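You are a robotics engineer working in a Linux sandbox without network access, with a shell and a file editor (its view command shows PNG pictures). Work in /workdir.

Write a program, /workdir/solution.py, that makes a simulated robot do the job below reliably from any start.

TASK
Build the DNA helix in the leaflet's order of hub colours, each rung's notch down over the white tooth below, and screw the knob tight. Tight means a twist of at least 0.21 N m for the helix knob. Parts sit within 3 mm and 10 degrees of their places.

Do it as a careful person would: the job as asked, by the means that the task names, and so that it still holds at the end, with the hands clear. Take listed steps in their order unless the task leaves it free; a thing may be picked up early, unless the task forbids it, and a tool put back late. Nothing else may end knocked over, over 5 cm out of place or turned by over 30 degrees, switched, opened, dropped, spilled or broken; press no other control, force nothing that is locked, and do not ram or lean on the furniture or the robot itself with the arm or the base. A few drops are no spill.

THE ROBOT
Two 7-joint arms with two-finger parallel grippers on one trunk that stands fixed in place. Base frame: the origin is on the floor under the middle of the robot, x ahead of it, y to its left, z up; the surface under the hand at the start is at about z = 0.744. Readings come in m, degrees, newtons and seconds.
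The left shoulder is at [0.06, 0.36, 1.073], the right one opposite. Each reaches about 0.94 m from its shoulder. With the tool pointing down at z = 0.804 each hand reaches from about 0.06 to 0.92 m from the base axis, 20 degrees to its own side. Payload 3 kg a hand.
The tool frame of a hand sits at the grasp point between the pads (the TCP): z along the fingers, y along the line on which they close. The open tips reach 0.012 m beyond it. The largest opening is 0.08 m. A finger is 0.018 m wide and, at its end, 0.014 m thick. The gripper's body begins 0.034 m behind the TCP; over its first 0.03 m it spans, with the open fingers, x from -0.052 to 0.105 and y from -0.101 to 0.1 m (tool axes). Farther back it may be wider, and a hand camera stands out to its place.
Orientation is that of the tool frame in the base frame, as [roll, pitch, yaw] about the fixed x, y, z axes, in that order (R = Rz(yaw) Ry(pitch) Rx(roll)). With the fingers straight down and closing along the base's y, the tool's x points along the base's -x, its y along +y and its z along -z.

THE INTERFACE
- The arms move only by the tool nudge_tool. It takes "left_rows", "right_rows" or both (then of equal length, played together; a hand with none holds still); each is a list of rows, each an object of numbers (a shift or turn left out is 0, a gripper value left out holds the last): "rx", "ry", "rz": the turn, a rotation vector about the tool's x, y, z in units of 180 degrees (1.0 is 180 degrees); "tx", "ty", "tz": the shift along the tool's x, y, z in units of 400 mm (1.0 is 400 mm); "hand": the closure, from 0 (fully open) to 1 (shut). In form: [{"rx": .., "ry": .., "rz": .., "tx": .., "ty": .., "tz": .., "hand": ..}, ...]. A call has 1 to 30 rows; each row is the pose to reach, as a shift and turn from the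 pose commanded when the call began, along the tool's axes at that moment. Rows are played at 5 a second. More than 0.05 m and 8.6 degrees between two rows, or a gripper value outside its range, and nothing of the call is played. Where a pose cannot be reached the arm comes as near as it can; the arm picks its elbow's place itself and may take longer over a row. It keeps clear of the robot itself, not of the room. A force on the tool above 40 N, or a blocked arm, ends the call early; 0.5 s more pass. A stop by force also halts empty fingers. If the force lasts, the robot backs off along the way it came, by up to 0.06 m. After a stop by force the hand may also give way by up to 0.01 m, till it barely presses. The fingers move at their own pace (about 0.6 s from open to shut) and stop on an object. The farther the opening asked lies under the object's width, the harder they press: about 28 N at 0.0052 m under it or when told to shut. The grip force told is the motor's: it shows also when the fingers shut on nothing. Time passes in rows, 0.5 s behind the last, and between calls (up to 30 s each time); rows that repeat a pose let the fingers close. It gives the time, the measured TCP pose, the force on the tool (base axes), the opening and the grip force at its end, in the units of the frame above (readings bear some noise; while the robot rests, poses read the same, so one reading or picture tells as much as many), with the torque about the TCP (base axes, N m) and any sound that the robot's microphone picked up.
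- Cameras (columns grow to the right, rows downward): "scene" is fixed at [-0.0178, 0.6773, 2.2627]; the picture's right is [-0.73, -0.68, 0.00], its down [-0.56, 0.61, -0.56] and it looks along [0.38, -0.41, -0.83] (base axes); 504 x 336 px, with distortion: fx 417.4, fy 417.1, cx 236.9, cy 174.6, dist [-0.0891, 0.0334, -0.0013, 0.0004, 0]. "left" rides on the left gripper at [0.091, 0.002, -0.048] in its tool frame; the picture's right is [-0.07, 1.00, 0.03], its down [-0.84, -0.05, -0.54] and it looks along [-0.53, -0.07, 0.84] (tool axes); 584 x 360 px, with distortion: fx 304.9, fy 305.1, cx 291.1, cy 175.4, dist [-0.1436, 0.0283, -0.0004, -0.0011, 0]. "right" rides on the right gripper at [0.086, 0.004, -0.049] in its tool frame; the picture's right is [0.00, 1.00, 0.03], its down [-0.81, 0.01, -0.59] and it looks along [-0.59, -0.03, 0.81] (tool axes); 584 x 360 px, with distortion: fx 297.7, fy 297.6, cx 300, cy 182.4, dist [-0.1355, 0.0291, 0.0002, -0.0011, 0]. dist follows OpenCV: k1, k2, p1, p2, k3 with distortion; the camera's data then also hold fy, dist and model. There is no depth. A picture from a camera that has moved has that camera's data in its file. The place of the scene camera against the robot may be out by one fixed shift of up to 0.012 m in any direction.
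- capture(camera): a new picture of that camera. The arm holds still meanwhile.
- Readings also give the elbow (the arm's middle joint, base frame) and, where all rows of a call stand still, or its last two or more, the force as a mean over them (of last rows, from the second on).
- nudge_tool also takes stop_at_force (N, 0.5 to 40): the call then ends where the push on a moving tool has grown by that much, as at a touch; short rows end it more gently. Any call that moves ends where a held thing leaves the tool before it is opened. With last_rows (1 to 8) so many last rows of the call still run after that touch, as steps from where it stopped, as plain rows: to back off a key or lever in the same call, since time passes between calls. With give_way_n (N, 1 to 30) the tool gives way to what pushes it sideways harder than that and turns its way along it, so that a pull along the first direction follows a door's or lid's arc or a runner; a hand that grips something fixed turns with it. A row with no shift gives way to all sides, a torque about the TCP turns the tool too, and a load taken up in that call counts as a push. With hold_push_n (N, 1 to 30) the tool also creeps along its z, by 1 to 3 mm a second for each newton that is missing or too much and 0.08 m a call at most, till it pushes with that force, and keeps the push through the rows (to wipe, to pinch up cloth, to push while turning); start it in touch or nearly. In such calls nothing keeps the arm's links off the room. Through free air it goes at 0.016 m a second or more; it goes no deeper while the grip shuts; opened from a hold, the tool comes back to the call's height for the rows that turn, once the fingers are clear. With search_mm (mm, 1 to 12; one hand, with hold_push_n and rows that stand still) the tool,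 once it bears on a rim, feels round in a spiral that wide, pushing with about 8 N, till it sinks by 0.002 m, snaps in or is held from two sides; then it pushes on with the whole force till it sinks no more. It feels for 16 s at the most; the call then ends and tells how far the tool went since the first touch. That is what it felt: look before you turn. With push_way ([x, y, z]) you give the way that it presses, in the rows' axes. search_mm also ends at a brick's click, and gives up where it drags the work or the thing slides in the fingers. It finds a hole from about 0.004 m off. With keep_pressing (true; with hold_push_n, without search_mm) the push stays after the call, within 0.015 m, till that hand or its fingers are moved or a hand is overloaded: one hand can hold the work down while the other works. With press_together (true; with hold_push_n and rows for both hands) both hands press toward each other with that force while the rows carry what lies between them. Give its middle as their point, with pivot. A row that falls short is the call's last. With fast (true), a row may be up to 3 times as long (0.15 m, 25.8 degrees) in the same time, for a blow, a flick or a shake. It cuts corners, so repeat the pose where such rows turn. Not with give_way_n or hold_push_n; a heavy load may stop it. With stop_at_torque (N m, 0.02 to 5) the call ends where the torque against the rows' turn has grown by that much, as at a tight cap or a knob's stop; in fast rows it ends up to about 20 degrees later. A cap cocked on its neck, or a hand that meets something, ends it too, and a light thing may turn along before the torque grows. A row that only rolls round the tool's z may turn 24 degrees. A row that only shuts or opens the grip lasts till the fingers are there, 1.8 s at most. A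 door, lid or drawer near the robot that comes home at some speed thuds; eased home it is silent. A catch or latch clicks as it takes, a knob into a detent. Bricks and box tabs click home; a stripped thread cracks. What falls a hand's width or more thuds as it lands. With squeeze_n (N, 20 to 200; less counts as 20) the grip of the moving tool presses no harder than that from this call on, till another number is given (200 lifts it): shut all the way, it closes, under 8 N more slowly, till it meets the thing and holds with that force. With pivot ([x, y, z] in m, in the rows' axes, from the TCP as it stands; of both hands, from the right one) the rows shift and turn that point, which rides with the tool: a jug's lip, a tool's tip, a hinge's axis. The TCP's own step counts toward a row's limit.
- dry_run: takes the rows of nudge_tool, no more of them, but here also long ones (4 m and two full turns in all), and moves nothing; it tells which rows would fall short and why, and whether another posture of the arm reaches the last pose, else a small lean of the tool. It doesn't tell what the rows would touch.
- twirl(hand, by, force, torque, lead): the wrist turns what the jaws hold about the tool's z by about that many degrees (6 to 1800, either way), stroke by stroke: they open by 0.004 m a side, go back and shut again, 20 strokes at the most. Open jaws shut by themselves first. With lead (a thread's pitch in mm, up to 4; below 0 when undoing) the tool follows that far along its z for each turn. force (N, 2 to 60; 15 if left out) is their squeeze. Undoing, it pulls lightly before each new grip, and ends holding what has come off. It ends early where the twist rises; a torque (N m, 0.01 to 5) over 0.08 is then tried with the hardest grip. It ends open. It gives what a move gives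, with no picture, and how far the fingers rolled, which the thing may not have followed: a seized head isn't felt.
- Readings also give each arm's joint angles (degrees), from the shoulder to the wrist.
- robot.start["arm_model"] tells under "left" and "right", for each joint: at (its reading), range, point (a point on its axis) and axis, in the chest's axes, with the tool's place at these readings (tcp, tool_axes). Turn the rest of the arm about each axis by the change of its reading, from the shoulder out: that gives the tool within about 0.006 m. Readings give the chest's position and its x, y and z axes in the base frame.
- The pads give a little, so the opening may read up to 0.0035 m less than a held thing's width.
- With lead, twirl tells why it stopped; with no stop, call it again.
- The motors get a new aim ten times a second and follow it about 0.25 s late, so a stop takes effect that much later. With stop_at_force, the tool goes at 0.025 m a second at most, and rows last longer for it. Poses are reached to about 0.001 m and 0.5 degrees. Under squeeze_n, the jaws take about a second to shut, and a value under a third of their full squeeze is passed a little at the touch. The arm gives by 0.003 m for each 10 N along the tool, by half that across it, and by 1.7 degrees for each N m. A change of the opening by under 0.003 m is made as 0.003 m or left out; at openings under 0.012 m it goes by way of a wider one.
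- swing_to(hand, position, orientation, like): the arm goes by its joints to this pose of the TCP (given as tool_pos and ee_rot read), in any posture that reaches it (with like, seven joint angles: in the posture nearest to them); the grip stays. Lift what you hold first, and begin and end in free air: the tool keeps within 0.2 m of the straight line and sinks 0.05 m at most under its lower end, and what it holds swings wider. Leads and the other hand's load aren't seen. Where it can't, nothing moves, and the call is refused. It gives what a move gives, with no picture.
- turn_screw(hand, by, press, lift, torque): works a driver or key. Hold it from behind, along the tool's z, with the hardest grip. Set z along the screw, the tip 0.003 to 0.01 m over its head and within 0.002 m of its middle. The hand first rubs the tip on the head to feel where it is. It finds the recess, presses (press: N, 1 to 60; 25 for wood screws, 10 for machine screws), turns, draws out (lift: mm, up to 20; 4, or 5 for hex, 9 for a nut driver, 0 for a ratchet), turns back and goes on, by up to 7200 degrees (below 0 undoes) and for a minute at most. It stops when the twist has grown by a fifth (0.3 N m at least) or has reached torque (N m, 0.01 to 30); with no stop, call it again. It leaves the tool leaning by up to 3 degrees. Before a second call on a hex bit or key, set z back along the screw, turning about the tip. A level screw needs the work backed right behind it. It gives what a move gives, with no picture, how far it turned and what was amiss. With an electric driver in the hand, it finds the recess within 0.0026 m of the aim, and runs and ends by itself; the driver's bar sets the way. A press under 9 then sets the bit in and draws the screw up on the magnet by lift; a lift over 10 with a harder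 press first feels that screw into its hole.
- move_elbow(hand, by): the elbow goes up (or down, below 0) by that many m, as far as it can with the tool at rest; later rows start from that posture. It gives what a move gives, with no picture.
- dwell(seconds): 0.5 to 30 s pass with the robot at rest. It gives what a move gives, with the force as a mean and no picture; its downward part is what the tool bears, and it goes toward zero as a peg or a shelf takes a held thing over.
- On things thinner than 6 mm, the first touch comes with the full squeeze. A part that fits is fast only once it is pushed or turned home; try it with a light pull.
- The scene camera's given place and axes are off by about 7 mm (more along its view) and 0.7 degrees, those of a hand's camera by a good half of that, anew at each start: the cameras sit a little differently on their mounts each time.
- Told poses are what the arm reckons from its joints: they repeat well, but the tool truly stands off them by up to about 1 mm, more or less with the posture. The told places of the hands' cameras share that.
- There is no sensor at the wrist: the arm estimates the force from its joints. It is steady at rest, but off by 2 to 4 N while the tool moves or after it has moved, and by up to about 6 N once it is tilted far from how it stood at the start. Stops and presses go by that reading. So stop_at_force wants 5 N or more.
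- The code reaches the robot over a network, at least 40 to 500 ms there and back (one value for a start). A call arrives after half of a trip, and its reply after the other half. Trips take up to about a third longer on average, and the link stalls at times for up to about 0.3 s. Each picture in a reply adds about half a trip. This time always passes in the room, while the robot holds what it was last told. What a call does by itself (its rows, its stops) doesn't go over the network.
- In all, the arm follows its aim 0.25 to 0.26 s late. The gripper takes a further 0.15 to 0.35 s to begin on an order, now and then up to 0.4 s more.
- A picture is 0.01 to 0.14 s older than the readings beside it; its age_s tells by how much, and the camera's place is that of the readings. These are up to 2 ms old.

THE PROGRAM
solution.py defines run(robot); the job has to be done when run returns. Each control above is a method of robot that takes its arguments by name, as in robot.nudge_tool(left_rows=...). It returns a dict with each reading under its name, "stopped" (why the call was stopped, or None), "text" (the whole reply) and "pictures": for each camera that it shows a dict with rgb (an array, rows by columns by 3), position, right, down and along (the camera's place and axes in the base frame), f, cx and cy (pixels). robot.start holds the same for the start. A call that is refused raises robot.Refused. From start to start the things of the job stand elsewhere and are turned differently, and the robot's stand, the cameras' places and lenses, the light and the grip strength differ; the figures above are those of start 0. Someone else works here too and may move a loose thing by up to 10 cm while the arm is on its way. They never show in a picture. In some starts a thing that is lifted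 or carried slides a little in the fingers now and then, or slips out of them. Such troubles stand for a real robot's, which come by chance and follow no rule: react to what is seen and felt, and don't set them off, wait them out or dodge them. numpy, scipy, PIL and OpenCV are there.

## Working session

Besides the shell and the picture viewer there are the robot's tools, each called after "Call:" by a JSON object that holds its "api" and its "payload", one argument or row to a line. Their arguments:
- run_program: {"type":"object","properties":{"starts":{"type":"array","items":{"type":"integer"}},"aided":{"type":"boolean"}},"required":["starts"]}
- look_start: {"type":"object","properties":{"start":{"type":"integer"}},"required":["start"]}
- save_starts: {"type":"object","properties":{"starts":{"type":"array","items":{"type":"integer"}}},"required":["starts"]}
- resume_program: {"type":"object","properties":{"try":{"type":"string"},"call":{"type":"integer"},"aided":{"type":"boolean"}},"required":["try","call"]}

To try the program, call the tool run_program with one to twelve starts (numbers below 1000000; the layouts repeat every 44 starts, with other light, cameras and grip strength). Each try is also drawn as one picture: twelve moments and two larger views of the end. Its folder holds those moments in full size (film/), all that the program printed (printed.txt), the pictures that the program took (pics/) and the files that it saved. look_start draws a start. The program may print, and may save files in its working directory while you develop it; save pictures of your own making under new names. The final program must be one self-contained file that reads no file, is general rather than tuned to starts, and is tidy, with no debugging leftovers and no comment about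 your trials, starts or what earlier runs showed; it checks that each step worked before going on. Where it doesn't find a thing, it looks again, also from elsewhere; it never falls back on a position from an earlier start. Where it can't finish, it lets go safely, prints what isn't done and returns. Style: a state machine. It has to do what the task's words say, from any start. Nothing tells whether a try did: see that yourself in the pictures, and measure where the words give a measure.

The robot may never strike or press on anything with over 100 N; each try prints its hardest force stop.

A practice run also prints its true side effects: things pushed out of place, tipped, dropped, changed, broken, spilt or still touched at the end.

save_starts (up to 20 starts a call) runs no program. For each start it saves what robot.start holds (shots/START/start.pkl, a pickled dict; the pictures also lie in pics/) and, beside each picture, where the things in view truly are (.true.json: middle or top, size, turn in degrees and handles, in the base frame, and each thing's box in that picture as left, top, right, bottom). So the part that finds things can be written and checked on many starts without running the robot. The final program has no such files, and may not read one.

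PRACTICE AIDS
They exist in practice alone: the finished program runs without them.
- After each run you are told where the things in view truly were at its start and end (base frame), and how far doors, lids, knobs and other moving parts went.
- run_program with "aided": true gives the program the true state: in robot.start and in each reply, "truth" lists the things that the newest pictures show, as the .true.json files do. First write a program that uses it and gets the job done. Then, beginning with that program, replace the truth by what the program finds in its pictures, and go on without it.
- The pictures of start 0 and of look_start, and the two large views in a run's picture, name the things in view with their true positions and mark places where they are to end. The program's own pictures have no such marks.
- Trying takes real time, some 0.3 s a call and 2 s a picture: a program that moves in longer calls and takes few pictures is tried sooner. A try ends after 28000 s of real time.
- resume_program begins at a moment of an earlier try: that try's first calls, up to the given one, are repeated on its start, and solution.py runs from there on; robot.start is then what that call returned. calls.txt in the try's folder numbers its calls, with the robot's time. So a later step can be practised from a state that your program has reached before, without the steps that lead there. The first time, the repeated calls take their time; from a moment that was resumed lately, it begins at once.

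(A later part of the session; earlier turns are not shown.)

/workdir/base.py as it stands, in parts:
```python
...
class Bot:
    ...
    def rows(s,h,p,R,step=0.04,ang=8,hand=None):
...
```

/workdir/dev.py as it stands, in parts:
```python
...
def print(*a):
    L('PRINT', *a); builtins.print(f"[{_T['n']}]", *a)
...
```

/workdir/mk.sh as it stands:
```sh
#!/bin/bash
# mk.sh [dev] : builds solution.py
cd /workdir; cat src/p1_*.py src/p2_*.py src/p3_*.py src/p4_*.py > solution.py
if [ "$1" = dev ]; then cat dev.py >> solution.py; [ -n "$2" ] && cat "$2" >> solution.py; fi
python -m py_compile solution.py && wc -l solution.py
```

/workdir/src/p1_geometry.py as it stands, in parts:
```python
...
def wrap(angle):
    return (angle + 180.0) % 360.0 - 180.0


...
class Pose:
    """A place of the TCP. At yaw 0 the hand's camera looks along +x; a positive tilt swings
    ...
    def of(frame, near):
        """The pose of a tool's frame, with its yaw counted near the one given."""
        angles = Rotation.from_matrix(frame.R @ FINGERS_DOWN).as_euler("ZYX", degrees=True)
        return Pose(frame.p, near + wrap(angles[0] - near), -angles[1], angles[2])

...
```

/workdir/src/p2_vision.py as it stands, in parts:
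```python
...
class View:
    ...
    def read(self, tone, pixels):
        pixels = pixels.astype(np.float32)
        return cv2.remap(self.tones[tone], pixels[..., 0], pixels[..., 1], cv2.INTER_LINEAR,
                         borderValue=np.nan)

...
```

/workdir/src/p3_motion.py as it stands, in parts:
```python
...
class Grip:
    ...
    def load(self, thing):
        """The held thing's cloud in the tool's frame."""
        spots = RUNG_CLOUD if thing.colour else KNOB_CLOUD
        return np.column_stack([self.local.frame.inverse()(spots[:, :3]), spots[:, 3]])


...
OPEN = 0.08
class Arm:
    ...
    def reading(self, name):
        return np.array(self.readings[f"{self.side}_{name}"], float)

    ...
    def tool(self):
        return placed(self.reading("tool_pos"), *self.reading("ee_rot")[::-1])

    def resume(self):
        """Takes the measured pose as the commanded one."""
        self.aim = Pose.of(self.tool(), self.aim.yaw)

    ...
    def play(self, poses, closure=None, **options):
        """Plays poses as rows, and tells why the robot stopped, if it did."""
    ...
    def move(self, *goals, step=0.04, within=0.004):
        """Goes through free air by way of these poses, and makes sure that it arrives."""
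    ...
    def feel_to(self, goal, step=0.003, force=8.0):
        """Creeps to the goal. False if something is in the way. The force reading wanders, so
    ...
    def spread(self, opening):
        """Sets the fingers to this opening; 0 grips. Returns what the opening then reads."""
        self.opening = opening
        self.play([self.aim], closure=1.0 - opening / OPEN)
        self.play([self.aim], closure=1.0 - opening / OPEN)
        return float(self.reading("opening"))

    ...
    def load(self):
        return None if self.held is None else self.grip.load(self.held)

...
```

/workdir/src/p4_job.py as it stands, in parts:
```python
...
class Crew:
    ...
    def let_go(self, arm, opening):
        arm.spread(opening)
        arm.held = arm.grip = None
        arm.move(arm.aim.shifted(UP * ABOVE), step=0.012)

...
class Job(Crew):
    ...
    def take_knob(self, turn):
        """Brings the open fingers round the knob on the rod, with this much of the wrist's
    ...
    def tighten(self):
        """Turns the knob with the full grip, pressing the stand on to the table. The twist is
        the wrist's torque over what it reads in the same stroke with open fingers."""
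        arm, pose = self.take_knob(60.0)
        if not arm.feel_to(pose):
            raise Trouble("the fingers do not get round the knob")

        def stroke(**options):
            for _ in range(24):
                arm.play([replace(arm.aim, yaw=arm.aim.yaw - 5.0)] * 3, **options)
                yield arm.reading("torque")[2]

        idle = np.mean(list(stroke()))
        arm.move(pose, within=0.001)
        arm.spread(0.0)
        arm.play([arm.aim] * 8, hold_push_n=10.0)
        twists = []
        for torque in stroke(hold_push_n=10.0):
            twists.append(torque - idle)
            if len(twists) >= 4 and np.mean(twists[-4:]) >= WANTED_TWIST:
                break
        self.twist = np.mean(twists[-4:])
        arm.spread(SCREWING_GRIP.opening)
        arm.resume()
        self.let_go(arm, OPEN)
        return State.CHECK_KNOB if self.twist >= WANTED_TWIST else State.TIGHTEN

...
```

```bash
cd /workdir && sed -n 800,826p runs/021_start2/log.txt | cut -c1-420
```

```text
[664 1142s]     nudge l 1 {} [0.6012, -0.0155, 0.8719] [-179.9, 27.2, 63.5] F [-2.4, -0.6, 1.7] T [0.13, -0.14, 0.05] op 0.0262 J [12, 36, 20, 103, 23, 45, -105]  
[665 1143s]     nudge l 1 {} [0.6012, -0.0155, 0.8719] [-179.9, 27.2, 63.5] F [-2.4, -0.5, 1.6] T [0.13, -0.15, 0.06] op 0.0262 J [12, 36, 20, 103, 23, 45, -105]  
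[666 1145s]     nudge l 8 {} [0.6161, 0.0149, 0.9384] [-179.9, 27.2, 63.5] F [-1.5, -0.7, 0.6] T [0.04, -0.11, 0.01] op 0.0262 J [8, 29, 20, 102, 22, 53, -104]  
[666 1145s] STATE check_rung level 6
[667 1147s]     nudge l 1 {} [0.6161, 0.0148, 0.9384] [-179.9, 27.2, 63.5] F [-1.4, -0.6, 0.7] T [0.04, -0.11, -0.01] op 0.0796 J [8, 29, 20, 102, 22, 53, -104]  
[668 1148s]     nudge l 1 {} [0.6161, 0.0148, 0.9384] [-179.9, 27.2, 63.5] F [-1.4, -0.7, 0.6] T [0.03, -0.11, 0.0] op 0.0796 J [8, 29, 20, 102, 22, 53, -104]  
[669 1149s]     nudge l 1 {} [0.6161, 0.0148, 0.9384] [-179.9, 27.2, 63.5] F [-1.4, -0.6, 0.6] T [0.04, -0.11, 0.0] op 0.0796 J [8, 29, 20, 102, 22, 53, -104]  
[670 1149s]   capture left 114
[670 1149s] threaded green 1 0.51 106 (array([-0. ,  0.2, -0.2]), array([-0.3, -0.9, -0.8])) true [0.586, -0.047, 0.865] yaw -117.0 tilt 0 z [0.856, 0.875] goal yaw -116.5
[670 1149s] STATE fetch level 7
[671 1154s]     nudge r 20 {} [0.8016, -0.2118, 0.8757] [-179.9, -8.1, -169.1] F [0.2, -1.1, 0.2] T [0.38, -0.11, -0.21] op 0.0796 J [17, 59, -11, 54, 10, 75, -3]  
[672 1154s]     nudge r 1 {} [0.8016, -0.2118, 0.8758] [-179.9, -8.1, -169.0] F [0.3, -1.1, 0.3] T [0.38, -0.09, -0.2] op 0.0796 J [17, 59, -11, 54, 10, 75, -3]  
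[673 1154s]   capture right 115
[673 1154s] close blue [ 0.789  -0.2185  0.7435] 124.5 true [0.789, -0.219, 0.753] yaw 125.0 tilt 0 z [0.744, 0.763]
[674 1159s]     nudge l 17 {} [0.3804, 0.4497, 1.0693] [180.0, 0.0, -179.9] F [-1.1, -0.7, 0.4] T [0.17, -0.07, 0.13] op 0.0796 J [-24, -40, 8, 155, 6, 64, -20]  
[675 1161s]     nudge r 1 {} [0.8017, -0.2126, 0.8759] [-179.9, -8.1, -169.1] F [-0.7, -1.2, -0.4] T [0.15, -0.18, -0.29] op 0.0262 J [17, 59, -11, 54, 10, 75, -3]  
[676 1162s]     nudge r 1 {} [0.8017, -0.2126, 0.8758] [-179.9, -8.1, -169.1] F [-0.7, -1.3, -0.4] T [0.14, -0.17, -0.29] op 0.0262 J [17, 59, -11, 54, 10, 75, -3]  
[677 1165s]     nudge r 12 {} [0.7719, -0.1913, 0.8149] [179.7, 25.1, 127.8] F [2.0, 0.1, -1.4] T [0.07, 0.1, -0.2] op 0.0262 J [48, 57, -38, 89, 12, 36, 69] STOP stopped in row 12 (right hand): the arm was blocked (forearm on something outside); the co 
[677 1165s] PRINT FETCH: the right arm was stopped: stopped in row 12 (right hand): the arm was blocked (forearm on something outside); the commanded pose is now the measured one
[677 1165s] STATE recover level 7
[678 1166s]     nudge l 2 {'stop_at_force': 8.0} [0.3805, 0.4496, 1.0692] [180.0, -0.1, -180.0] F [-0.8, 0.4, 0.8] T [0.04, -0.15, 0.14] op 0.0796 J [-24, -40, 8, 155, 6, 64, -20]  
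[679 1167s]     nudge r 2 {'stop_at_force': 8.0} [0.772, -0.1913, 0.8149] [179.7, 25.1, 127.8] F [1.9, 0.1, -1.4] T [0.05, 0.1, -0.2] op 0.0262 J [48, 57, -38, 89, 12, 36, 69]  
[680 1170s]     nudge r 15 {} [0.3806, -0.4495, 1.0699] [180.0, -0.3, 180.0] F [1.7, 1.1, -2.3] T [0.09, 0.05, -0.2] op 0.0262 J [32, -52, -41, 153, -33, 74, 14]  
[681 1172s]     move_ r 0 {'hand': 'right', 'by': 0.3} [0.3806, -0.4497, 1.0708] [180.0, -0.2, 179.9] F [0.2, -0.3, -2.0] T [0.02, -0.18, -0.19] op 0.0262 J [-14, -39, -1, 155, -1, 65, -15]  
[681 1172s]      TEXT stops so far: 1
[681 1172s] STATE survey level 7
[682 1175s]     nudge l 10 {} [0.5596, 0.1699, 1.1133] [179.6, -18.0, -179.9] F [-3.4, -0.9, 0.8] T [0.04, -0.33, -0.23] op 0.0796 J [-12, 8, 32, 101, 2, 89, 21]  
```

```bash
cd /workdir && python - <<'E'
import re,numpy as np
L=open('runs/021_start2/log.txt').read().split('\n')[464:529]
out=[]
for l in L:
    if 'STOP' in l:
        p=np.array(eval(re.search(r'\} (\[.*?\])',l).group(1)))
        d=(p-[0.5602,-0.021,0.9549])*1000
        c,s=np.cos(np.radians(-45)),np.sin(np.radians(-45))
        out.append('(%.1f %.1f %.1f)'%(c*d[0]+s*d[1],-s*d[0]+c*d[1],d[2]))
print(' '.join(out[1::2]))
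E
grep -h "on at" runs/02[01]*/printed.txt | awk '{print $4,$5}' | sort | uniq -c
awk '/STATE run_down/{f=1} f' runs/021_start3/log.txt | grep -v "nudge\|capture" | cut -c1-330 | head -40
```

```text
(-0.1 -0.9 -9.1) (-2.2 -1.2 -9.1) (2.5 -1.2 -7.5) (-5.0 -0.5 -7.5) (4.5 -1.6 -7.6) (0.2 -2.5 -8.2) (-0.5 0.5 -9.1) (-1.8 -2.8 -8.6) (-3.5 1.8 -8.3) (2.7 -3.4 -7.6) (2.7 1.6 -8.0) (-7.1 -0.8 -8.3) (-4.1 -4.0 -7.9) (-5.1 1.6 -8.1) (5.3 -3.3 -8.2) (5.2 1.1 -7.9) (8.1 -0.8 -7.8) (-7.6 -3.7 -8.4) (-6.8 1.8 -8.3) (7.2 -4.0 -8.0) (7.6 1.6 -8.3)
      4 (-1, 0)
     39 (0, 0)
     10 0 0
[835 1309s] STATE run_down level 10
[841 1386s]     twirl l 0 {'hand': 'left', 'by': 1440.0, 'lead': 1.25, 'force': 8} [0.7467, 0.0528, 0.9402] [-179.4, 0.0, -49.5] F [0.4, -0.8, -0.7] T [0.15, 0.1, -0.21] op 0.0481 J [1, 51, 35, 70, -29, 68, -192]  
[841 1386s]      TEXT fingers rolled: 1060.0 | strokes: 7
[842 1446s]     twirl l 0 {'hand': 'left', 'by': np.float64(1104.7126701453417), 'lead': 1.25, 'force': 8} [0.7462, 0.0531, 0.9364] [179.7, -0.4, -50.1] F [0.7, -0.1, 0.5] T [0.17, -0.07, -0.13] op 0.0481 J [0, 51, 37, 70, -30, 68, -193]  
[842 1446s]      TEXT fingers rolled: 900.0 | strokes: 6
[843 1472s]     twirl l 0 {'hand': 'left', 'by': np.float64(204.7126701453417), 'lead': 1.25, 'force': 8} [0.7464, 0.0528, 0.9359] [-179.8, 0.6, 106.7] F [0.2, -2.6, -0.9] T [0.35, -0.16, -0.12] op 0.0481 J [16, 46, 12, 71, -8, 64, -45]  
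[843 1472s]      TEXT fingers rolled: 205.0 | strokes: 3
[846 1476s] rundown [0.746, 0.053, 0.929] yaw -109.0 tilt 0 z [0.918, 0.939] [0.746, 0.053, 0.838] yaw -11.0 tilt 0 z [0.742, 0.933]
[846 1476s] STATE tighten level 10
[910 1564s] twist 0.11916666666666667 [0.747, 0.053, 0.929] yaw -156.0 tilt 0 z [0.918, 0.939] [0.747, 0.053, 0.838] yaw -11.0 tilt 0 z [0.742, 0.933]
[910 1564s] STATE tighten level 10
[968 1648s] twist 0.42416666666666664 [0.695, 0.069, 0.929] yaw -171.0 tilt 0 z [0.918, 0.939] [0.695, 0.069, 0.838] yaw -14.0 tilt 0 z [0.742, 0.933]
[968 1648s] STATE check_knob level 10
[970 1651s]     move_ l 0 {'hand': 'left', 'by': 0.3} [0.674, 0.1292, 1.007] [179.8, 34.9, 130.9] F [-0.5, 0.1, -1.5] T [0.08, -0.27, -0.36] op 0.08 J [-10, 15, 32, 122, 32, 17, -58]  
[974 1656s]     move_ l 0 {'hand': 'left', 'by': 0.3} [0.6405, 0.0461, 1.0065] [179.8, 35.1, -179.3] F [-1.2, -0.6, -1.9] T [0.39, -0.17, -0.25] op 0.08 J [61, 16, -34, 121, -30, 17, 58]  
[978 1662s]     move_ l 0 {'hand': 'left', 'by': 0.3} [0.3792, 0.4484, 1.0741] [179.6, 0.2, -179.9] F [-1.5, -0.5, -0.7] T [0.18, -0.17, -0.21] op 0.08 J [4, -42, -18, 155, -14, 66, -4]  
[980 1668s]     move_ r 0 {'hand': 'right', 'by': 0.3} [0.6444, 0.0328, 1.0232] [-180.0, 34.9, -174.2] F [2.1, 0.0, -1.4] T [-0.1, 0.31, -0.15] op 0.08 J [-110, -23, 143, 112, -13, 20, 43]  
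[984 1673s]     move_ r 0 {'hand': 'right', 'by': 0.3} [0.6949, -0.0374, 1.023] [179.9, 35.1, -124.3] F [0.6, 2.1, -0.1] T [-0.04, 0.0, -0.05] op 0.08 J [-137, -22, 162, 106, 50, 30, -68]  
[986 1674s] PRINT knob 0.11555555555555555 225 [-0.0003  0.0013  0.0074]
[986 1674s] PRINT CHECK_KNOB: the knob is not on the rod
[986 1674s] STATE recover level 10
[990 1681s]     move_ r 0 {'hand': 'right', 'by': 0.3} [0.3813, -0.4509, 1.0736] [-179.8, 0.0, -179.7] F [-0.5, 2.1, -0.5] T [-0.14, 0.03, -0.2] op 0.08 J [-159, 47, 147, 153, -25, 70, 6]  
[991 1687s]     swing r 0 {'hand': 'right', 'position': [0.3813, -0.4509, 1.0736], 'orientation': [-179.8, 0.0, -179.7], 'like': [np.float64(-15.708637829015748), -30.0, 0.0, 150.0, 0.0, 60.0, np.float64(-15.708637829015748)]} [0.3814, -0.4512, 1.0738] [-179.8, 0.0, -179.6] F [-0.3, 0.9, 1.3] T [-0.07, 0.04, -0.04] op 0.08 J [-1
[991 1687s] STATE survey level 10
[1003 1699s] stock True 0 rungs 2 trays; stand [0.6962 0.0689 0.743 ] knob [0.803  0.1957 0.743 ] true [0.695, 0.069, 0.929] yaw -171.0 tilt 0 z [0.918, 0.939]
[1003 1699s] STATE measure_stand level 10
[1021 1727s]     move_ r 0 {'hand': 'right', 'by': 0.3} [0.7134, 0.0349, 1.0414] [180.0, 10.2, -76.3] F [-1.3, 2.6, -0.3] T [-0.14, 0.05, -0.16] op 0.08 J [21, 42, 12, 62, 2, 73, -74]  
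[1023 1728s] STATE fetch level 10
[1033 1747s] PRINT FETCH: the knob is not where it was
[1033 1747s] STATE recover level 10
[1036 1753s] STATE survey level 10
[1038 1757s]     move_ l 0 {'hand': 'left', 'by': 0.3} [0.5606, 0.1701, 1.1177] [-179.9, -18.0, -179.9] F [-0.1, 0.6, -0.7] T [-0.04, -0.16, 0.16] op 0.08 J [-19, 9, 40, 100, 1, 89, 22]  
[1042 1760s]     move_ l 0 {'hand': 'left', 'by': 0.3} [0.6407, 0.1698, 1.1183] [179.8, -3.0, -179.9] F [-1.0, 0.0, -0.9] T [0.23, -0.11, -0.2] op 0.08 J [-16, 14, 38, 96, -8, 76, 24]  
[1050 1767s] stock True 0 rungs 2 trays; stand [0.696  0.0693 0.743 ] knob [0.8022 0.1966 0.743 ] true [0.695, 0.069, 0.929] yaw -171.0 tilt 0 z [0.918, 0.939]
[1050 1767s] STATE fetch level 10
[1052 1773s]     move_ l 0 {'hand': 'left', 'by': 0.3} [0.7579, 0.1989, 0.9321] [-180.0, -7.9, 167.5] F [1.0, -1.2, -0.6] T [0.31, 0.03, -0.21] op 0.08 J [-5, 47, 27, 72, -20, 74, 10]  
[1059 1785s]     move_ l 0 {'hand': 'left', 'by': 0.3} [0.7885, 0.2287, 0.8565] [-179.8, 4.9, 107.7] F [-0.6, -0.5, 1.8] T [0.08, -0.08, -0.14] op 0.08 J [-3, 49, 16, 79, -10, 51, -58]  
[1061 1786s] PRINT FETCH: the knob is not where it was
[1061 1786s] STATE recover level 10
[1065 1794s] STATE survey level 10
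```

```bash
cd /workdir && awk '/STATE run_down/{f=1} f' runs/021_start25/log.txt | cut -c1-250 | head -24; ls runs/021_start2/film
```

```text
[851 1547s] STATE run_down level 10
[852 1550s]     nudge r 1 {} [0.6158, -0.1202, 1.0128] [-180.0, 34.9, -127.9] F [-0.8, 0.6, -0.2] T [0.02, 0.03, -0.25] op 0.05 J [-45, 13, 69, 133, 23, 13, -53]  
[853 1551s]     nudge r 1 {} [0.6158, -0.1202, 1.0128] [-180.0, 34.9, -127.9] F [-0.8, 0.7, -0.2] T [0.01, 0.03, -0.25] op 0.05 J [-45, 13, 69, 133, 23, 13, -53]  
[854 1553s]     nudge r 7 {} [0.6838, -0.0412, 0.9925] [-180.0, -0.2, -108.0] F [2.5, 1.7, 0.8] T [-0.23, 0.37, 0.04] op 0.05 J [-1, 36, 37, 85, -23, 66, -32]  
[855 1554s]     nudge r 2 {} [0.684, -0.0414, 0.9929] [-180.0, -0.1, -108.1] F [2.3, 2.8, 0.3] T [-0.37, 0.32, -0.01] op 0.05 J [-1, 36, 37, 85, -23, 66, -32]  
[856 1556s]     move_ r 0 {'hand': 'right', 'by': 0.3} [0.684, -0.0412, 0.9929] [-180.0, -0.1, -108.1] F [1.3, 2.3, 0.3] T [-0.23, 0.22, -0.05] op 0.05 J [3, 35, 31, 86, -19, 65, -34]  
[857 1560s]     nudge r 16 {'stop_at_force': 8.0} [0.684, -0.0409, 0.95] [-180.0, -0.1, -108.1] F [2.3, 1.3, 0.5] T [-0.15, 0.32, -0.02] op 0.05 J [4, 38, 30, 88, -20, 60, -34]  
[858 1625s]     twirl r 0 {'hand': 'right', 'by': 1440.0, 'lead': 1.25, 'force': 8} [0.6835, -0.0429, 0.9455] [179.1, -0.4, 101.9] F [1.9, 0.3, -0.8] T [0.0, 0.14, 0.03] op 0.0477 J [32, 33, -6, 90, 4, 56, 103]  
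[858 1625s]      TEXT fingers rolled: 1050.0 | strokes: 7
[859 1688s]     twirl r 0 {'hand': 'right', 'by': np.float64(1078.4747515219992), 'lead': 1.25, 'force': 8} [0.6834, -0.0424, 0.9416] [179.9, -0.1, 101.6] F [2.1, 0.1, -1.4] T [-0.05, 0.24, -0.16] op 0.0477 J [34, 34, -8, 89, 5, 57, 102]  
[859 1688s]      TEXT fingers rolled: 900.0 | strokes: 6
[860 1713s]     twirl r 0 {'hand': 'right', 'by': np.float64(178.47475152199922), 'lead': 1.25, 'force': 8} [0.6831, -0.0425, 0.9405] [-180.0, -0.1, 104.0] F [2.8, 0.3, -1.3] T [-0.07, 0.29, -0.01] op 0.0474 J [33, 34, -8, 89, 5, 57, 100]  
[860 1713s]      TEXT fingers rolled: 178.0 | strokes: 3
[861 1715s]     nudge r 1 {} [0.6831, -0.0425, 0.9405] [-180.0, -0.1, 104.0] F [2.8, 0.3, -1.3] T [-0.07, 0.3, -0.01] op 0.0503 J [33, 34, -8, 89, 5, 57, 100]  
[862 1716s]     nudge r 1 {} [0.6831, -0.0425, 0.9405] [-180.0, -0.1, 104.0] F [2.8, 0.3, -1.3] T [-0.07, 0.29, 0.0] op 0.0503 J [33, 34, -8, 89, 5, 57, 100]  
[863 1718s]     nudge r 6 {} [0.6831, -0.0428, 0.991] [-180.0, -0.1, 104.0] F [1.9, 0.4, -2.3] T [-0.02, 0.23, -0.13] op 0.0503 J [33, 31, -8, 87, 5, 62, 100]  
[863 1718s] rundown [0.684, -0.043, 0.935] yaw 38.0 tilt 0 z [0.924, 0.945] [0.684, -0.043, 0.844] yaw 119.0 tilt 0 z [0.749, 0.94]
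[863 1718s] STATE tighten level 10
[864 1719s]     nudge r 1 {} [0.683, -0.0428, 0.9908] [-180.0, -0.1, 104.0] F [1.9, 0.4, -2.3] T [-0.03, 0.23, -0.13] op 0.0503 J [33, 31, -8, 87, 5, 62, 100]  [38.0, 119.0]
[865 1720s]     nudge r 1 {} [0.683, -0.0428, 0.9908] [-180.0, -0.1, 104.0] F [2.0, 0.5, -2.3] T [-0.02, 0.23, -0.13] op 0.0503 J [33, 31, -8, 87, 5, 62, 100]  [38.0, 119.0]
[865 1720s] PRINT TIGHTEN: no free way for the right hand
[865 1720s] STATE recover level 10
[866 1721s]     nudge l 2 {'stop_at_force': 8.0} [0.3789, 0.4479, 1.0808] [179.8, 0.2, -179.7] F [-0.6, -3.0, -0.1] T [0.38, -0.12, 0.12] op 0.0799 J [-11, -41, -4, 154, -3, 66, -12]  
[867 1723s]     nudge r 2 {'stop_at_force': 8.0} [0.683, -0.0428, 0.9908] [-180.0, -0.1, 104.0] F [2.0, 0.4, -2.3] T [-0.02, 0.23, -0.13] op 0.0503 J [33, 31, -8, 87, 5, 62, 100]  
00_0s.png
01_55s.png
02_119s.png
03_187s.png
04_302s.png
05_469s.png
06_644s.png
07_846s.png
08_1045s.png
09_1288s.png
10_1589s.png
11_1875s.png
```

```bash
cd /workdir && awk '/^\[846 .*STATE tighten/{f=1} /STATE check_knob/{if(f)exit} f' runs/021_start3/log.txt | sed 's/nudge //; s/hold_push_n//; s/  */ /g' | cut -c1-215 | awk 'NR<8 || NR%4==0 || /STOP|TEXT/' | head -60
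```

```text
[846 1476s] STATE tighten level 10
[847 1476s] l 1 {} [0.7461, 0.0527, 0.9857] [-179.8, 0.6, 106.7] F [-0.3, 0.1, -1.0] T [0.02, -0.17, -0.13] op 0.0481 J [16, 43, 12, 68, -8, 70, -46] [-109.0, -11.0]
[848 1477s] l 1 {} [0.7461, 0.0527, 0.9857] [-179.8, 0.6, 106.7] F [-0.2, 0.1, -1.1] T [0.02, -0.16, -0.14] op 0.0481 J [16, 43, 12, 68, -8, 70, -46] [-109.0, -11.0]
[849 1480s] l 10 {} [0.7461, 0.052, 0.9877] [-180.0, 0.1, 170.9] F [-0.2, -0.1, -2.7] T [0.07, -0.16, 0.02] op 0.0481 J [23, 43, 2, 68, -1, 70, 16] [-109.0, -11.0]
[850 1484s] l 18 {'stop_at_force': 8.0} [0.7464, 0.0523, 0.9372] [-180.0, 0.1, 170.8] F [0.0, -0.5, 0.6] T [0.11, -0.07, 0.0] op 0.0481 J [23, 45, 2, 71, -1, 64, 16] [-109.0, -11.0]
[851 1486s] l 3 {} [0.7464, 0.0522, 0.9374] [180.0, 0.1, 165.9] F [-2.0, 1.1, 0.9] T [0.03, -0.32, -0.16] op 0.0481 J [22, 45, 2, 71, -2, 64, 11] [-109.0, -11.0]
[852 1487s] l 3 {} [0.7468, 0.0526, 0.9374] [180.0, 0.1, 160.6] F [-0.1, 0.1, 0.7] T [0.18, -0.16, 0.04] op 0.0481 J [22, 45, 3, 71, -3, 64, 6] [-109.0, -11.0]
[853 1488s] l 3 {} [0.7466, 0.0525, 0.9375] [179.9, 0.1, 155.8] F [-0.4, -0.7, -0.1] T [0.23, -0.05, 0.04] op 0.0481 J [21, 45, 4, 71, -3, 64, 2] [-109.0, -11.0]
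[857 1493s] l 3 {} [0.7464, 0.052, 0.9379] [179.9, 0.2, 135.9] F [-1.8, -0.9, -1.0] T [0.27, -0.22, -0.05] op 0.0481 J [19, 45, 8, 71, -6, 64, -17] [-109.0, -11.0]
[861 1498s] l 3 {} [0.7461, 0.0522, 0.9376] [179.8, 0.2, 115.8] F [1.5, -1.8, -0.9] T [0.29, -0.14, -0.06] op 0.0481 J [17, 46, 11, 71, -9, 64, -36] [-109.0, -11.0]
[865 1503s] l 3 {} [0.7466, 0.0524, 0.9373] [180.0, 0.0, 95.8] F [0.5, -1.1, -1.6] T [0.24, 0.04, -0.15] op 0.0481 J [15, 46, 14, 70, -11, 65, -55] [-109.0, -11.0]
[869 1508s] l 3 {} [0.7468, 0.0527, 0.9375] [179.9, 0.0, 76.0] F [0.7, -2.4, -0.9] T [0.29, -0.12, 0.0] op 0.0481 J [12, 46, 17, 70, -14, 65, -73] [-109.0, -11.0]
[873 1514s] l 3 {} [0.7467, 0.0525, 0.9373] [179.8, -0.1, 55.9] F [-0.7, 0.0, 0.1] T [0.18, -0.04, 0.02] op 0.0481 J [10, 47, 21, 70, -17, 65, -92] [-109.0, -11.0]
[877 1521s] l 1 {} [0.747, 0.053, 0.9377] [-179.9, 0.2, 170.7] F [-0.6, 0.8, 0.9] T [0.13, -0.29, -0.01] op 0.031 J [23, 45, 2, 71, -1, 64, 16] [-109.0, -11.0]
[881 1527s] l 3 {'': 10.0} [0.7471, 0.0528, 0.9376] [-180.0, 0.3, 161.2] F [-2.6, 3.7, 9.2] T [0.19, -0.1, 0.0] op 0.031 J [22, 45, 4, 71, -3, 64, 6] [-119.0, -11.0]
[885 1532s] l 3 {'': 10.0} [0.7471, 0.0523, 0.9366] [179.8, 0.3, 141.1] F [-0.6, -0.1, 8.6] T [0.02, -0.09, 0.1] op 0.0313 J [20, 45, 7, 71, -6, 64, -12] [-135.0, -11.0]
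[889 1537s] l 3 {'': 10.0} [0.7474, 0.0515, 0.9366] [179.8, 0.5, 121.3] F [-0.4, 0.0, 10.2] T [0.03, 0.14, -0.05] op 0.0313 J [17, 46, 10, 71, -8, 64, -31] [-142.0, -11.0]
[893 1542s] l 3 {'': 10.0} [0.7467, 0.052, 0.9358] [179.7, 0.1, 101.6] F [-1.1, 0.4, 9.7] T [0.18, 0.04, 0.2] op 0.0304 J [15, 46, 13, 71, -11, 64, -49] [-146.0, -11.0]
[897 1547s] l 3 {'': 10.0} [0.7462, 0.0505, 0.9336] [179.9, 0.1, 81.1] F [-2.7, -0.1, 10.0] T [0.2, -0.05, -0.05] op 0.0313 J [13, 47, 17, 70, -14, 65, -68] [-147.0, -11.0]
[901 1552s] l 3 {'': 10.0} [0.7456, 0.0509, 0.9305] [179.7, 0.1, 61.1] F [-5.7, 0.2, 8.7] T [-0.02, 0.23, -0.02] op 0.0307 J [11, 47, 20, 71, -16, 64, -87] [-148.0, -11.0]
[905 1558s] l 1 {} [0.7449, 0.0506, 0.9304] [179.7, -0.2, 50.9] F [-0.4, 0.8, -0.8] T [-0.04, -0.09, -0.02] op 0.0505 J [10, 47, 22, 71, -18, 64, -96] [-156.0, -11.0]
[909 1563s] l 2 {} [0.7465, 0.0526, 0.9733] [179.7, -0.2, 51.0] F [-0.2, -0.2, -1.5] T [0.24, -0.15, -0.11] op 0.08 J [10, 45, 22, 68, -17, 69, -97] [-156.0, -11.0]
[911 1565s] l 1 {} [0.7447, 0.0503, 0.9809] [179.7, -0.2, 50.4] F [-1.5, 0.5, -2.0] T [-0.03, -0.18, -0.12] op 0.0499 J [10, 45, 23, 68, -17, 70, -98] [-156.0, -11.0]
[915 1576s] l 3 {} [0.7461, 0.0524, 0.9376] [-179.9, -0.2, 165.8] F [0.3, 1.4, 1.1] T [-0.15, -0.03, -0.07] op 0.0499 J [21, 45, 4, 70, -3, 65, 11] [-156.0, -11.0]
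[919 1581s] l 3 {} [0.7464, 0.0524, 0.9379] [-179.9, -0.1, 145.7] F [0.9, 0.6, -0.5] T [0.07, -0.03, -0.02] op 0.0499 J [19, 46, 8, 70, -6, 65, -7] [-156.0, -11.0]
[923 1586s] l 3 {} [0.7463, 0.0519, 0.9381] [180.0, -0.1, 125.7] F [0.2, 0.1, -1.2] T [0.08, -0.12, 0.0] op 0.0499 J [17, 46, 11, 70, -9, 65, -26] [-156.0, -11.0]
[927 1591s] l 3 {} [0.7465, 0.0526, 0.9377] [-180.0, -0.1, 105.7] F [-0.3, -0.6, 0.4] T [0.17, -0.05, -0.06] op 0.0499 J [15, 46, 14, 70, -11, 65, -45] [-156.0, -11.0]
[931 1596s] l 3 {} [0.7464, 0.0527, 0.9377] [-179.8, -0.3, 85.7] F [1.2, 0.3, -0.8] T [0.13, 0.09, 0.04] op 0.0499 J [13, 47, 17, 70, -14, 66, -64] [-156.0, -11.0]
[935 1601s] l 3 {} [0.7469, 0.0525, 0.9373] [-179.7, -0.1, 65.9] F [0.2, -0.2, -1.0] T [0.12, -0.16, -0.15] op 0.0499 J [11, 47, 20, 70, -16, 66, -82] [-156.0, -11.0]
[939 1609s] l 17 {} [0.7461, 0.0518, 0.9374] [180.0, -0.3, 170.7] F [0.3, -0.7, -0.1] T [0.22, -0.13, -0.09] op 0.0499 J [22, 46, 3, 70, -2, 65, 16] [-156.0, -11.0]
[943 1615s] l 3 {'': 10.0} [0.7472, 0.0525, 0.9365] [179.9, 0.3, 166.1] F [-1.9, 2.1, 9.9] T [0.27, 0.09, -0.05] op 0.0313 J [22, 45, 4, 71, -3, 64, 12] [-157.0, -11.0]
[947 1620s] l 3 {'': 10.0} [0.7474, 0.0524, 0.9363] [179.7, 0.1, 146.1] F [0.6, 3.1, 10.2] T [0.22, -0.2, -0.05] op 0.031 J [19, 46, 7, 70, -6, 64, -7] [-158.0, -11.0]
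[951 1626s] l 3 {'': 10.0} [0.7476, 0.0516, 0.9341] [179.9, 0.1, 126.2] F [-2.5, 0.7, 9.8] T [0.19, -0.23, 0.22] op 0.0307 J [17, 46, 11, 70, -8, 64, -26] [-158.0, -11.0]
[955 1631s] l 3 {'': 10.0} [0.7471, 0.0517, 0.9328] [180.0, 0.0, 106.0] F [-1.1, 1.4, 9.1] T [0.19, -0.04, 0.07] op 0.0316 J [15, 47, 14, 70, -11, 65, -45] [-159.0, -11.0]
[959 1636s] l 3 {'': 10.0} [0.746, 0.05, 0.9306] [-179.6, 0.2, 86.6] F [-1.5, -2.7, 10.5] T [0.07, 0.37, 0.44] op 0.0296 J [13, 48, 17, 70, -14, 65, -63] [-163.0, -12.0]
[963 1641s] l 1 {} [0.7473, 0.0505, 0.9323] [-179.8, 0.2, 76.6] F [5.7, -0.4, 1.3] T [-0.12, -0.1, -0.05] op 0.0481 J [12, 48, 19, 69, -15, 65, -72] [-172.0, -14.0]
[967 1646s] l 2 {} [0.7463, 0.0525, 0.9732] [-179.7, 0.2, 75.6] F [0.7, -1.2, -1.8] T [0.2, 0.03, -0.21] op 0.08 J [11, 45, 20, 68, -14, 70, -74] [-171.0, -14.0]
```

View /workdir/runs/021_start2/film/08_1045s.png

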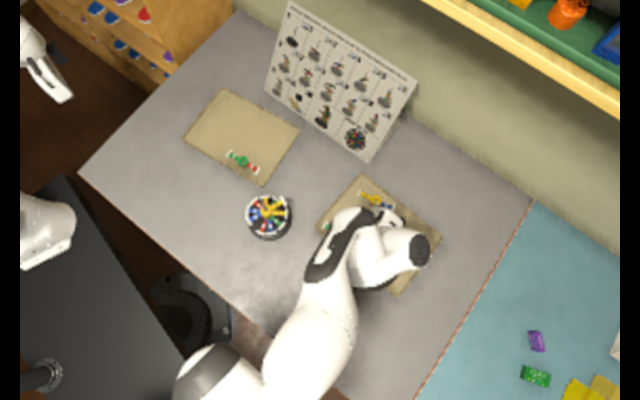

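```bash
cd /workdir && cat > tmp/tq.py <<'E'
import re,sys,numpy as np
for run in sys.argv[1:]:
    L=open(f'/workdir/runs/{run}/log.txt').read().split('\n')
    on=False; rows=[]
    for l in L+['STATE']:
        if 'STATE' in l:
            if on and rows:
                idle=[r[0] for r in rows if not r[4]]; 
                print(run,'idle %.3f sd %.3f'%(np.mean(idle),np.std(idle)))
                print('  ',' '.join('%d/%d:%.2f(%.1f)'%(r[1],r[2],r[0]-np.mean(idle),r[3]*1000) for r in rows if r[4]))
            on='tighten' in l; rows=[]
        elif on and ' 3 {' in l and 'nudge' in l:
            T=eval(re.search(r' T (\[.*?\])',l).group(1)); op=float(re.search(r'op (\S+)',l).group(1)); k=eval(l[l.rindex('['):])
            if len(k)!=2: k=[0,0]
            rows.append((T[2],k[0],k[1],op,'hold_push' in l))
E
python tmp/tq.py 021_start3 021_start2 020_start2 020_start3 020_start24 020_start25; python - <<'E'
import pickle,glob
for r in sorted(glob.glob('/workdir/runs/0[12]*')):
    f=sorted(glob.glob(r+'/st_*_align.pkl'))
    if f:
        d=pickle.load(open(f[0],'rb'))['readings']; print(r[-12:],d['left_grasp_force'],d['right_grasp_force'],end='; ')
E
```

```text
021_start3 idle -0.079 sd 0.081
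   -114/-11:-0.09(31.0) -119/-11:0.08(31.0) -124/-11:-0.00(31.0) -129/-11:0.12(31.0) -134/-11:0.07(31.0) -135/-11:0.18(31.3) -138/-11:0.19(31.3) -141/-11:0.29(31.3) -142/-11:0.31(31.6) -142/-11:0.03(31.3) -142/-11:-0.01(30.7) -142/-11:0.14(30.4) -145/-11:0.16(30.2) -146/-11:0.28(30.4) -147/-11:0.02(30.7) -147/-11:0.33(31.0) -147/-11:0.35(31.3) -147/-11:0.03(31.3) -147/-11:0.28(31.6) -147/-11:0.25(31.6) -147/-11:0.18(31.9) -148/-11:0.06(30.7) -152/-11:0.07(30.4) -156/-11:0.17(30.4)
021_start3 idle -0.097 sd 0.070
   -157/-11:0.05(31.3) -157/-11:0.10(31.3) -157/-11:0.16(31.3) -158/-11:0.14(31.3) -158/-11:0.05(31.0) -158/-11:0.26(30.7) -158/-11:0.07(30.7) -158/-11:0.08(30.2) -158/-11:0.32(30.7) -159/-11:0.13(31.3) -159/-11:0.37(31.6) -159/-11:0.12(31.6) -159/-11:0.17(31.6) -159/-11:0.02(31.3) -159/-11:-0.01(30.4) -160/-11:-0.04(29.9) -163/-12:0.54(29.6) -167/-12:0.66(29.6) -172/-14:0.55(29.6)
021_start2 idle -0.089 sd 0.087
   -48/28:0.26(31.1) -48/28:-0.15(30.9) -48/28:0.14(30.4) -48/28:0.50(30.1) -51/27:0.11(29.9) -55/26:0.40(29.9) -60/26:0.53(29.9)
s/011_start0 27.7 0.1; s/012_start0 27.8 0.0; s/013_start0 28.0 0.1; s/015_start0 0.1 27.7; s/018_start2 45.4 0.0; /018_start25 41.1 0.1; s/018_start3 20.1 0.0; s/020_start2 45.1 0.1; /020_start24 22.6 0.1; s/020_start3 20.3 0.1; s/021_start2 45.1 0.1; /021_start24 22.8 0.1; /021_start25 41.2 0.1; s/021_start3 20.1 0.1; 
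```

```bash
cd /workdir && cp -r src tmp/src_v3 && cat > tmp/x_tq.py <<'E'
def _go(job):
    arm, pose = job.take_knob(60.0)
    def ang(): return [t['yaw'] for n in ('helix knob', 'helix stand') for t in _T['truth'] if t['name'] == n]
    def stroke(tag, **o):
        out = []
        for _ in range(24):
            arm.play([replace(arm.aim, yaw=arm.aim.yaw - 5.0)] * 3, **o)
            out.append((arm.reading('torque')[2], wrap(Pose.of(arm.tool(), 0).yaw - arm.aim.yaw), *ang(), float(arm.reading('opening')) * 1000, arm.tool().p[2], arm.reading('wrist_force')[2]))
            if arm.tool().p[2] < pose.p[2] - 0.0045: break
        out = np.array(out); np.save(f'tq_{tag}.npy', out)
        print(tag, len(out), 'T %.3f sd %.3f lag %.2f sd %.2f' % (out[:, 0].mean(), out[:, 0].std(), out[:, 1].mean(), out[:, 1].std()), 'rel', wrap(out[::3, 2] - out[::3, 3]), wrap(out[-1, 2] - out[-1, 3]), 'stand', out[-1, 3], 'Fz %.1f' % out[:, 6].mean())
    arm.feel_to(pose)
    stroke('idle')
    for tag, push in (('a0', 0), ('b0', 0), ('a5', 5), ('b5', 5), ('a10', 10), ('b10', 10), ('c0', 0)):
        arm.move(pose, within=0.001); arm.spread(0.0)
        o = dict(hold_push_n=float(push)) if push else {}
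        if push: arm.play([arm.aim] * 8, **o)
        stroke(tag, **o)
        arm.spread(0.05); arm.resume()
    job.let_go(arm, OPEN)
E
python res.py 021_start3 846 tighten tmp/x_tq.py
```

```text
2048 solution.py
021_start3 846
```

Call:
{"api": "resume_program", "payload": {
  "try": "021_start3",
  "call": 846,
  "aided": true
}}

```text
start 3: the program ran to its end; ended at 1781 s after 222 calls; force stops 0; side effects: none; picture: runs/022_start3/film.png
truly, at the start (base frame, m): helix stand middle [0.746, 0.053, 0.838], turned -11.0 degrees; helix rung middle [0.772, 0.43, 0.756], turned -120.0 degrees; helix rung middle [0.772, -0.268, 0.756], turned -63.0 degrees; helix rung middle [0.667, 0.402, 0.756], turned 98.0 degrees; helix rung middle [0.729, -0.121, 0.756], turned 129.0 degrees; helix rung middle [0.801, -0.114, 0.756], turned -76.0 degrees; helix rung middle [0.819, 0.309, 0.756], turned -82.0 degrees; helix rung middle [0.691, 0.263, 0.756], turned -100.0 degrees; helix rung middle [0.86, -0.072, 0.756], turned -84.0 degrees; helix rung middle [0.831, -0.245, 0.756], turned -68.0 degrees; helix rung middle [0.752, 0.285, 0.756], turned 92.0 degrees; helix knob middle [0.889, -0.2, 0.757], turned -85.0 degrees; left rung tray middle [0.733, 0.348, 0.75], turned -78.0 degrees; right rung tray middle [0.811, -0.174, 0.75], turned -78.0 degrees
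truly, at the end (base frame, m): helix stand middle [0.737, 0.037, 0.838], turned -69.0 degrees; helix rung middle [0.737, 0.038, 0.853], turned 111.0 degrees; helix rung middle [0.737, 0.037, 0.793], turned -35.0 degrees; helix rung middle [0.737, 0.037, 0.868], turned 146.0 degrees; helix rung middle [0.737, 0.038, 0.823], turned 39.0 degrees; helix rung middle [0.737, 0.037, 0.838], turned 75.0 degrees; helix rung middle [0.737, 0.038, 0.898], turned -142.0 degrees; helix rung middle [0.737, 0.037, 0.808], turned 3.0 degrees; helix rung middle [0.737, 0.037, 0.883], turned -177.0 degrees; helix rung middle [0.737, 0.037, 0.778], turned -67.0 degrees; helix rung middle [0.737, 0.038, 0.913], turned -106.0 degrees; helix knob middle [0.737, 0.037, 0.929], turned 143.0 degrees; helix leaflet middle [1.029, 0.105, 0.875], turned -85.0 degrees; right rung tray middle [0.811, -0.175, 0.75], turned -78.0 degrees; left rung tray middle [0.733, 0.348, 0.75], turned -78.0 degrees
[874] idle 24 T -0.080 sd 0.071 lag 0.00 sd 0.13 rel [-98. -98. -98. -98. -98. -98. -98. -98.] -98.0 stand -11.0 Fz -0.8
[901] a0 24 T 0.057 sd 0.128 lag 0.27 sd 0.20 rel [-103. -118. -127. -128. -135. -139. -139. -139.] -139.0 stand -12.0 Fz 0.0
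[930] b0 24 T 0.096 sd 0.109 lag 0.37 sd 0.17 rel [-140. -140. -140. -141. -141. -141. -141. -141.] -142.0 stand -14.0 Fz -0.9
[960] a5 24 T 0.086 sd 0.122 lag 0.56 sd 0.15 rel [-142. -142. -142. -142. -143. -143. -143. -143.] -143.0 stand -21.0 Fz 4.9
[992] b5 24 T 0.108 sd 0.098 lag 0.50 sd 0.18 rel [-144. -144. -144. -145. -145. -144. -145. -146.] -146.0 stand -32.0 Fz 5.0
[1011] a10 11 T 0.075 sd 0.143 lag 0.50 sd 0.21 rel [-146. -146. -146. -146.] -146.0 stand -49.0 Fz 9.3
[1032] b10 13 T 0.083 sd 0.110 lag 0.75 sd 0.24 rel [-147. -147. -147. -147. -147.] -147.0 stand -59.0 Fz 9.5
[1063] c0 24 T 0.018 sd 0.111 lag 0.48 sd 0.22 rel [-146. -147. -147. -148. -147. -148. -148. -147.] -148.0 stand -69.0 Fz -0.9
calls 1068 clock 1781.3
```

```bash
cd /workdir && python - <<'E'
import numpy as np
import matplotlib; matplotlib.use('Agg')
import matplotlib.pyplot as plt
fig,ax=plt.subplots(3,2,figsize=(13,9))
I=np.load('runs/022_start3/tq_idle.npy'); print(np.corrcoef(I[:,0],I[:,1])[0,1])
for tag in 'a0 b0 a5 b5 a10 b10 c0'.split():
    d=np.load(f'runs/022_start3/tq_{tag}.npy'); k=np.arange(1,len(d)+1)*5.
    slip=k+np.degrees(np.unwrap(np.radians(d[:,2])))
    for j,(c,o) in enumerate(((0,0.08),(1,0),(4,0))):
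        ax[j,0].plot(k,d[:,c]+o,'.-',label=tag); ax[j,1].plot(slip%60,d[:,c]+o,'o')
ax[0,0].plot(np.arange(1,25)*5,I[:,0]+.08,'k'); ax[0,0].legend(); plt.tight_layout(); plt.savefig('tmp/tq.png',dpi=70)
E
```

```text
Traceback (most recent call last):
  File "<stdin>", line 2, in <module>
ModuleNotFoundError: No module named 'matplotlib'
```

```bash
cd /workdir && python - <<'E'
import numpy as np
np.set_printoptions(linewidth=200,suppress=True)
I=np.load('runs/022_start3/tq_idle.npy'); print(np.corrcoef(I[:,0],I[:,1])[0,1])
for tag in 'idle a0 b0 a5 b5 b10'.split():
    d=np.load(f'runs/022_start3/tq_{tag}.npy')
    f=lambda v:' '.join('%3d'%round(x) for x in v)
    print(tag.ljust(4),'T  ',f((d[:,0]+.08)*100)); print('     lag',f(d[:,1]/1.7*100))
    if tag!='idle': print('     op ',f(d[:,4]*10-300)); print('     rel',f((-(d[:,2]-d[:,3])-98)%360)); print('     st ',f(-d[:,3]))
E
```

```text
-0.06676465928558704
idle T    -8   2   3   4 -12   7   3   2  13  -3  -2   3   6 -12  -5   4 -13 -12   5  -3  10   6  -1   4
     lag  -9   8  -9   2   8   8   2   2   2   8  14  -4  -4   8  -9  -4  -4   2   2 -15  -9   8   2  -9
a0   T     8  -7 -16  16   3   3  18  33   0   4  15  -2  23  38  25  25  19   9   8  13  25  19  25  26
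     lag   2  -4  14  26  20  26  14   2   8  -4  14  20  26  38  38  26   8  32  26   2   8  20   8  14
     op   10  10  10  10  10  10  13  16  13  10   4   4   4   4   7  10  10  13  13  13  13  10  10   7
     rel   5  10  15  20  25  29  29  30  30  30  30  32  37  41  41  41  41  41  41  41  41  41  41  41
     st   11  11  11  11  11  11  11  11  11  11  11  11  11  11  11  12  12  12  12  12  12  12  12  12
b0   T    13   8  21  13  16  39   3  40  11  19  19   4   8   4  41  20  17  15  21  29   7  25   6  23
     lag  26  20  14  20  26  26   2  38  32  26  14   8  -4  32  38  32  26  20  20  20  14  20  26  26
     op   13  13  13  10  10   7   4   7  10  13  16  13  10   4   4   7  10  10  13  13  13  10  10  10
     rel  42  42  42  42  42  42  42  42  42  43  43  43  43  43  43  43  43  43  43  43  43  43  43  44
     st   12  12  12  12  12  12  12  12  12  12  12  12  12  12  12  13  13  13  13  13  13  13  14  14
a5   T    36   8  17  -1  27  29  25  14  30  20  10   1  10  -9   5   5  21  33  20  42  15  17   8  16
     lag  32  32  38  44  44  32  44   8  38  38  38  26  32  20  26  26  44  38  32  32  38  20  32  44
     op   13  13  13  13  10   7   7   2   4  10  13  16  16  13   7   4   4   7  10  13  13  16  16  19
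     rel  44  44  44  44  44  44  44  44  44  44  44  44  45  45  45  45  45  45  45  46  45  45  45  45
     st   14  14  14  14  16  16  16  16  17  17  17  17  17  17  17  19  20  20  20  20  21  21  21  21
b5   T    11  10  14  17  11   8  29  28  16  20  31  15  30  15  15   9  20  -6  39  22  19  21  22  36
     lag  26  44  26  26   8  20  20  26  20  38  38  38  32  20  26  14  14  44  49  44  44  26  32  32
     op    7  10  13  13  13  13  10   7   4   2   7  13  16  19  16  10   7   7   7  10  10  10  13  13
     rel  46  46  46  46  46  46  46  46  46  47  47  47  47  47  46  46  46  46  47  47  47  48  48  48
     st   21  21  22  22  22  22  22  22  22  22  22  22  22  22  23  23  24  28  28  28  29  30  32  32
b10  T     3  13  24  20  30  23  30  14  20  20  -5  -3  23
     lag  26  20  55  61  55  44  55  49  55  55  38  38  20
     op   13   7   2   2   7   7  10  13  13  13   4   4   2
     rel  49  49  49  49  48  49  49  49  49  49  49  50  49
     st   40  40  40  42  43  43  43  45  45  47  49  53  59
```

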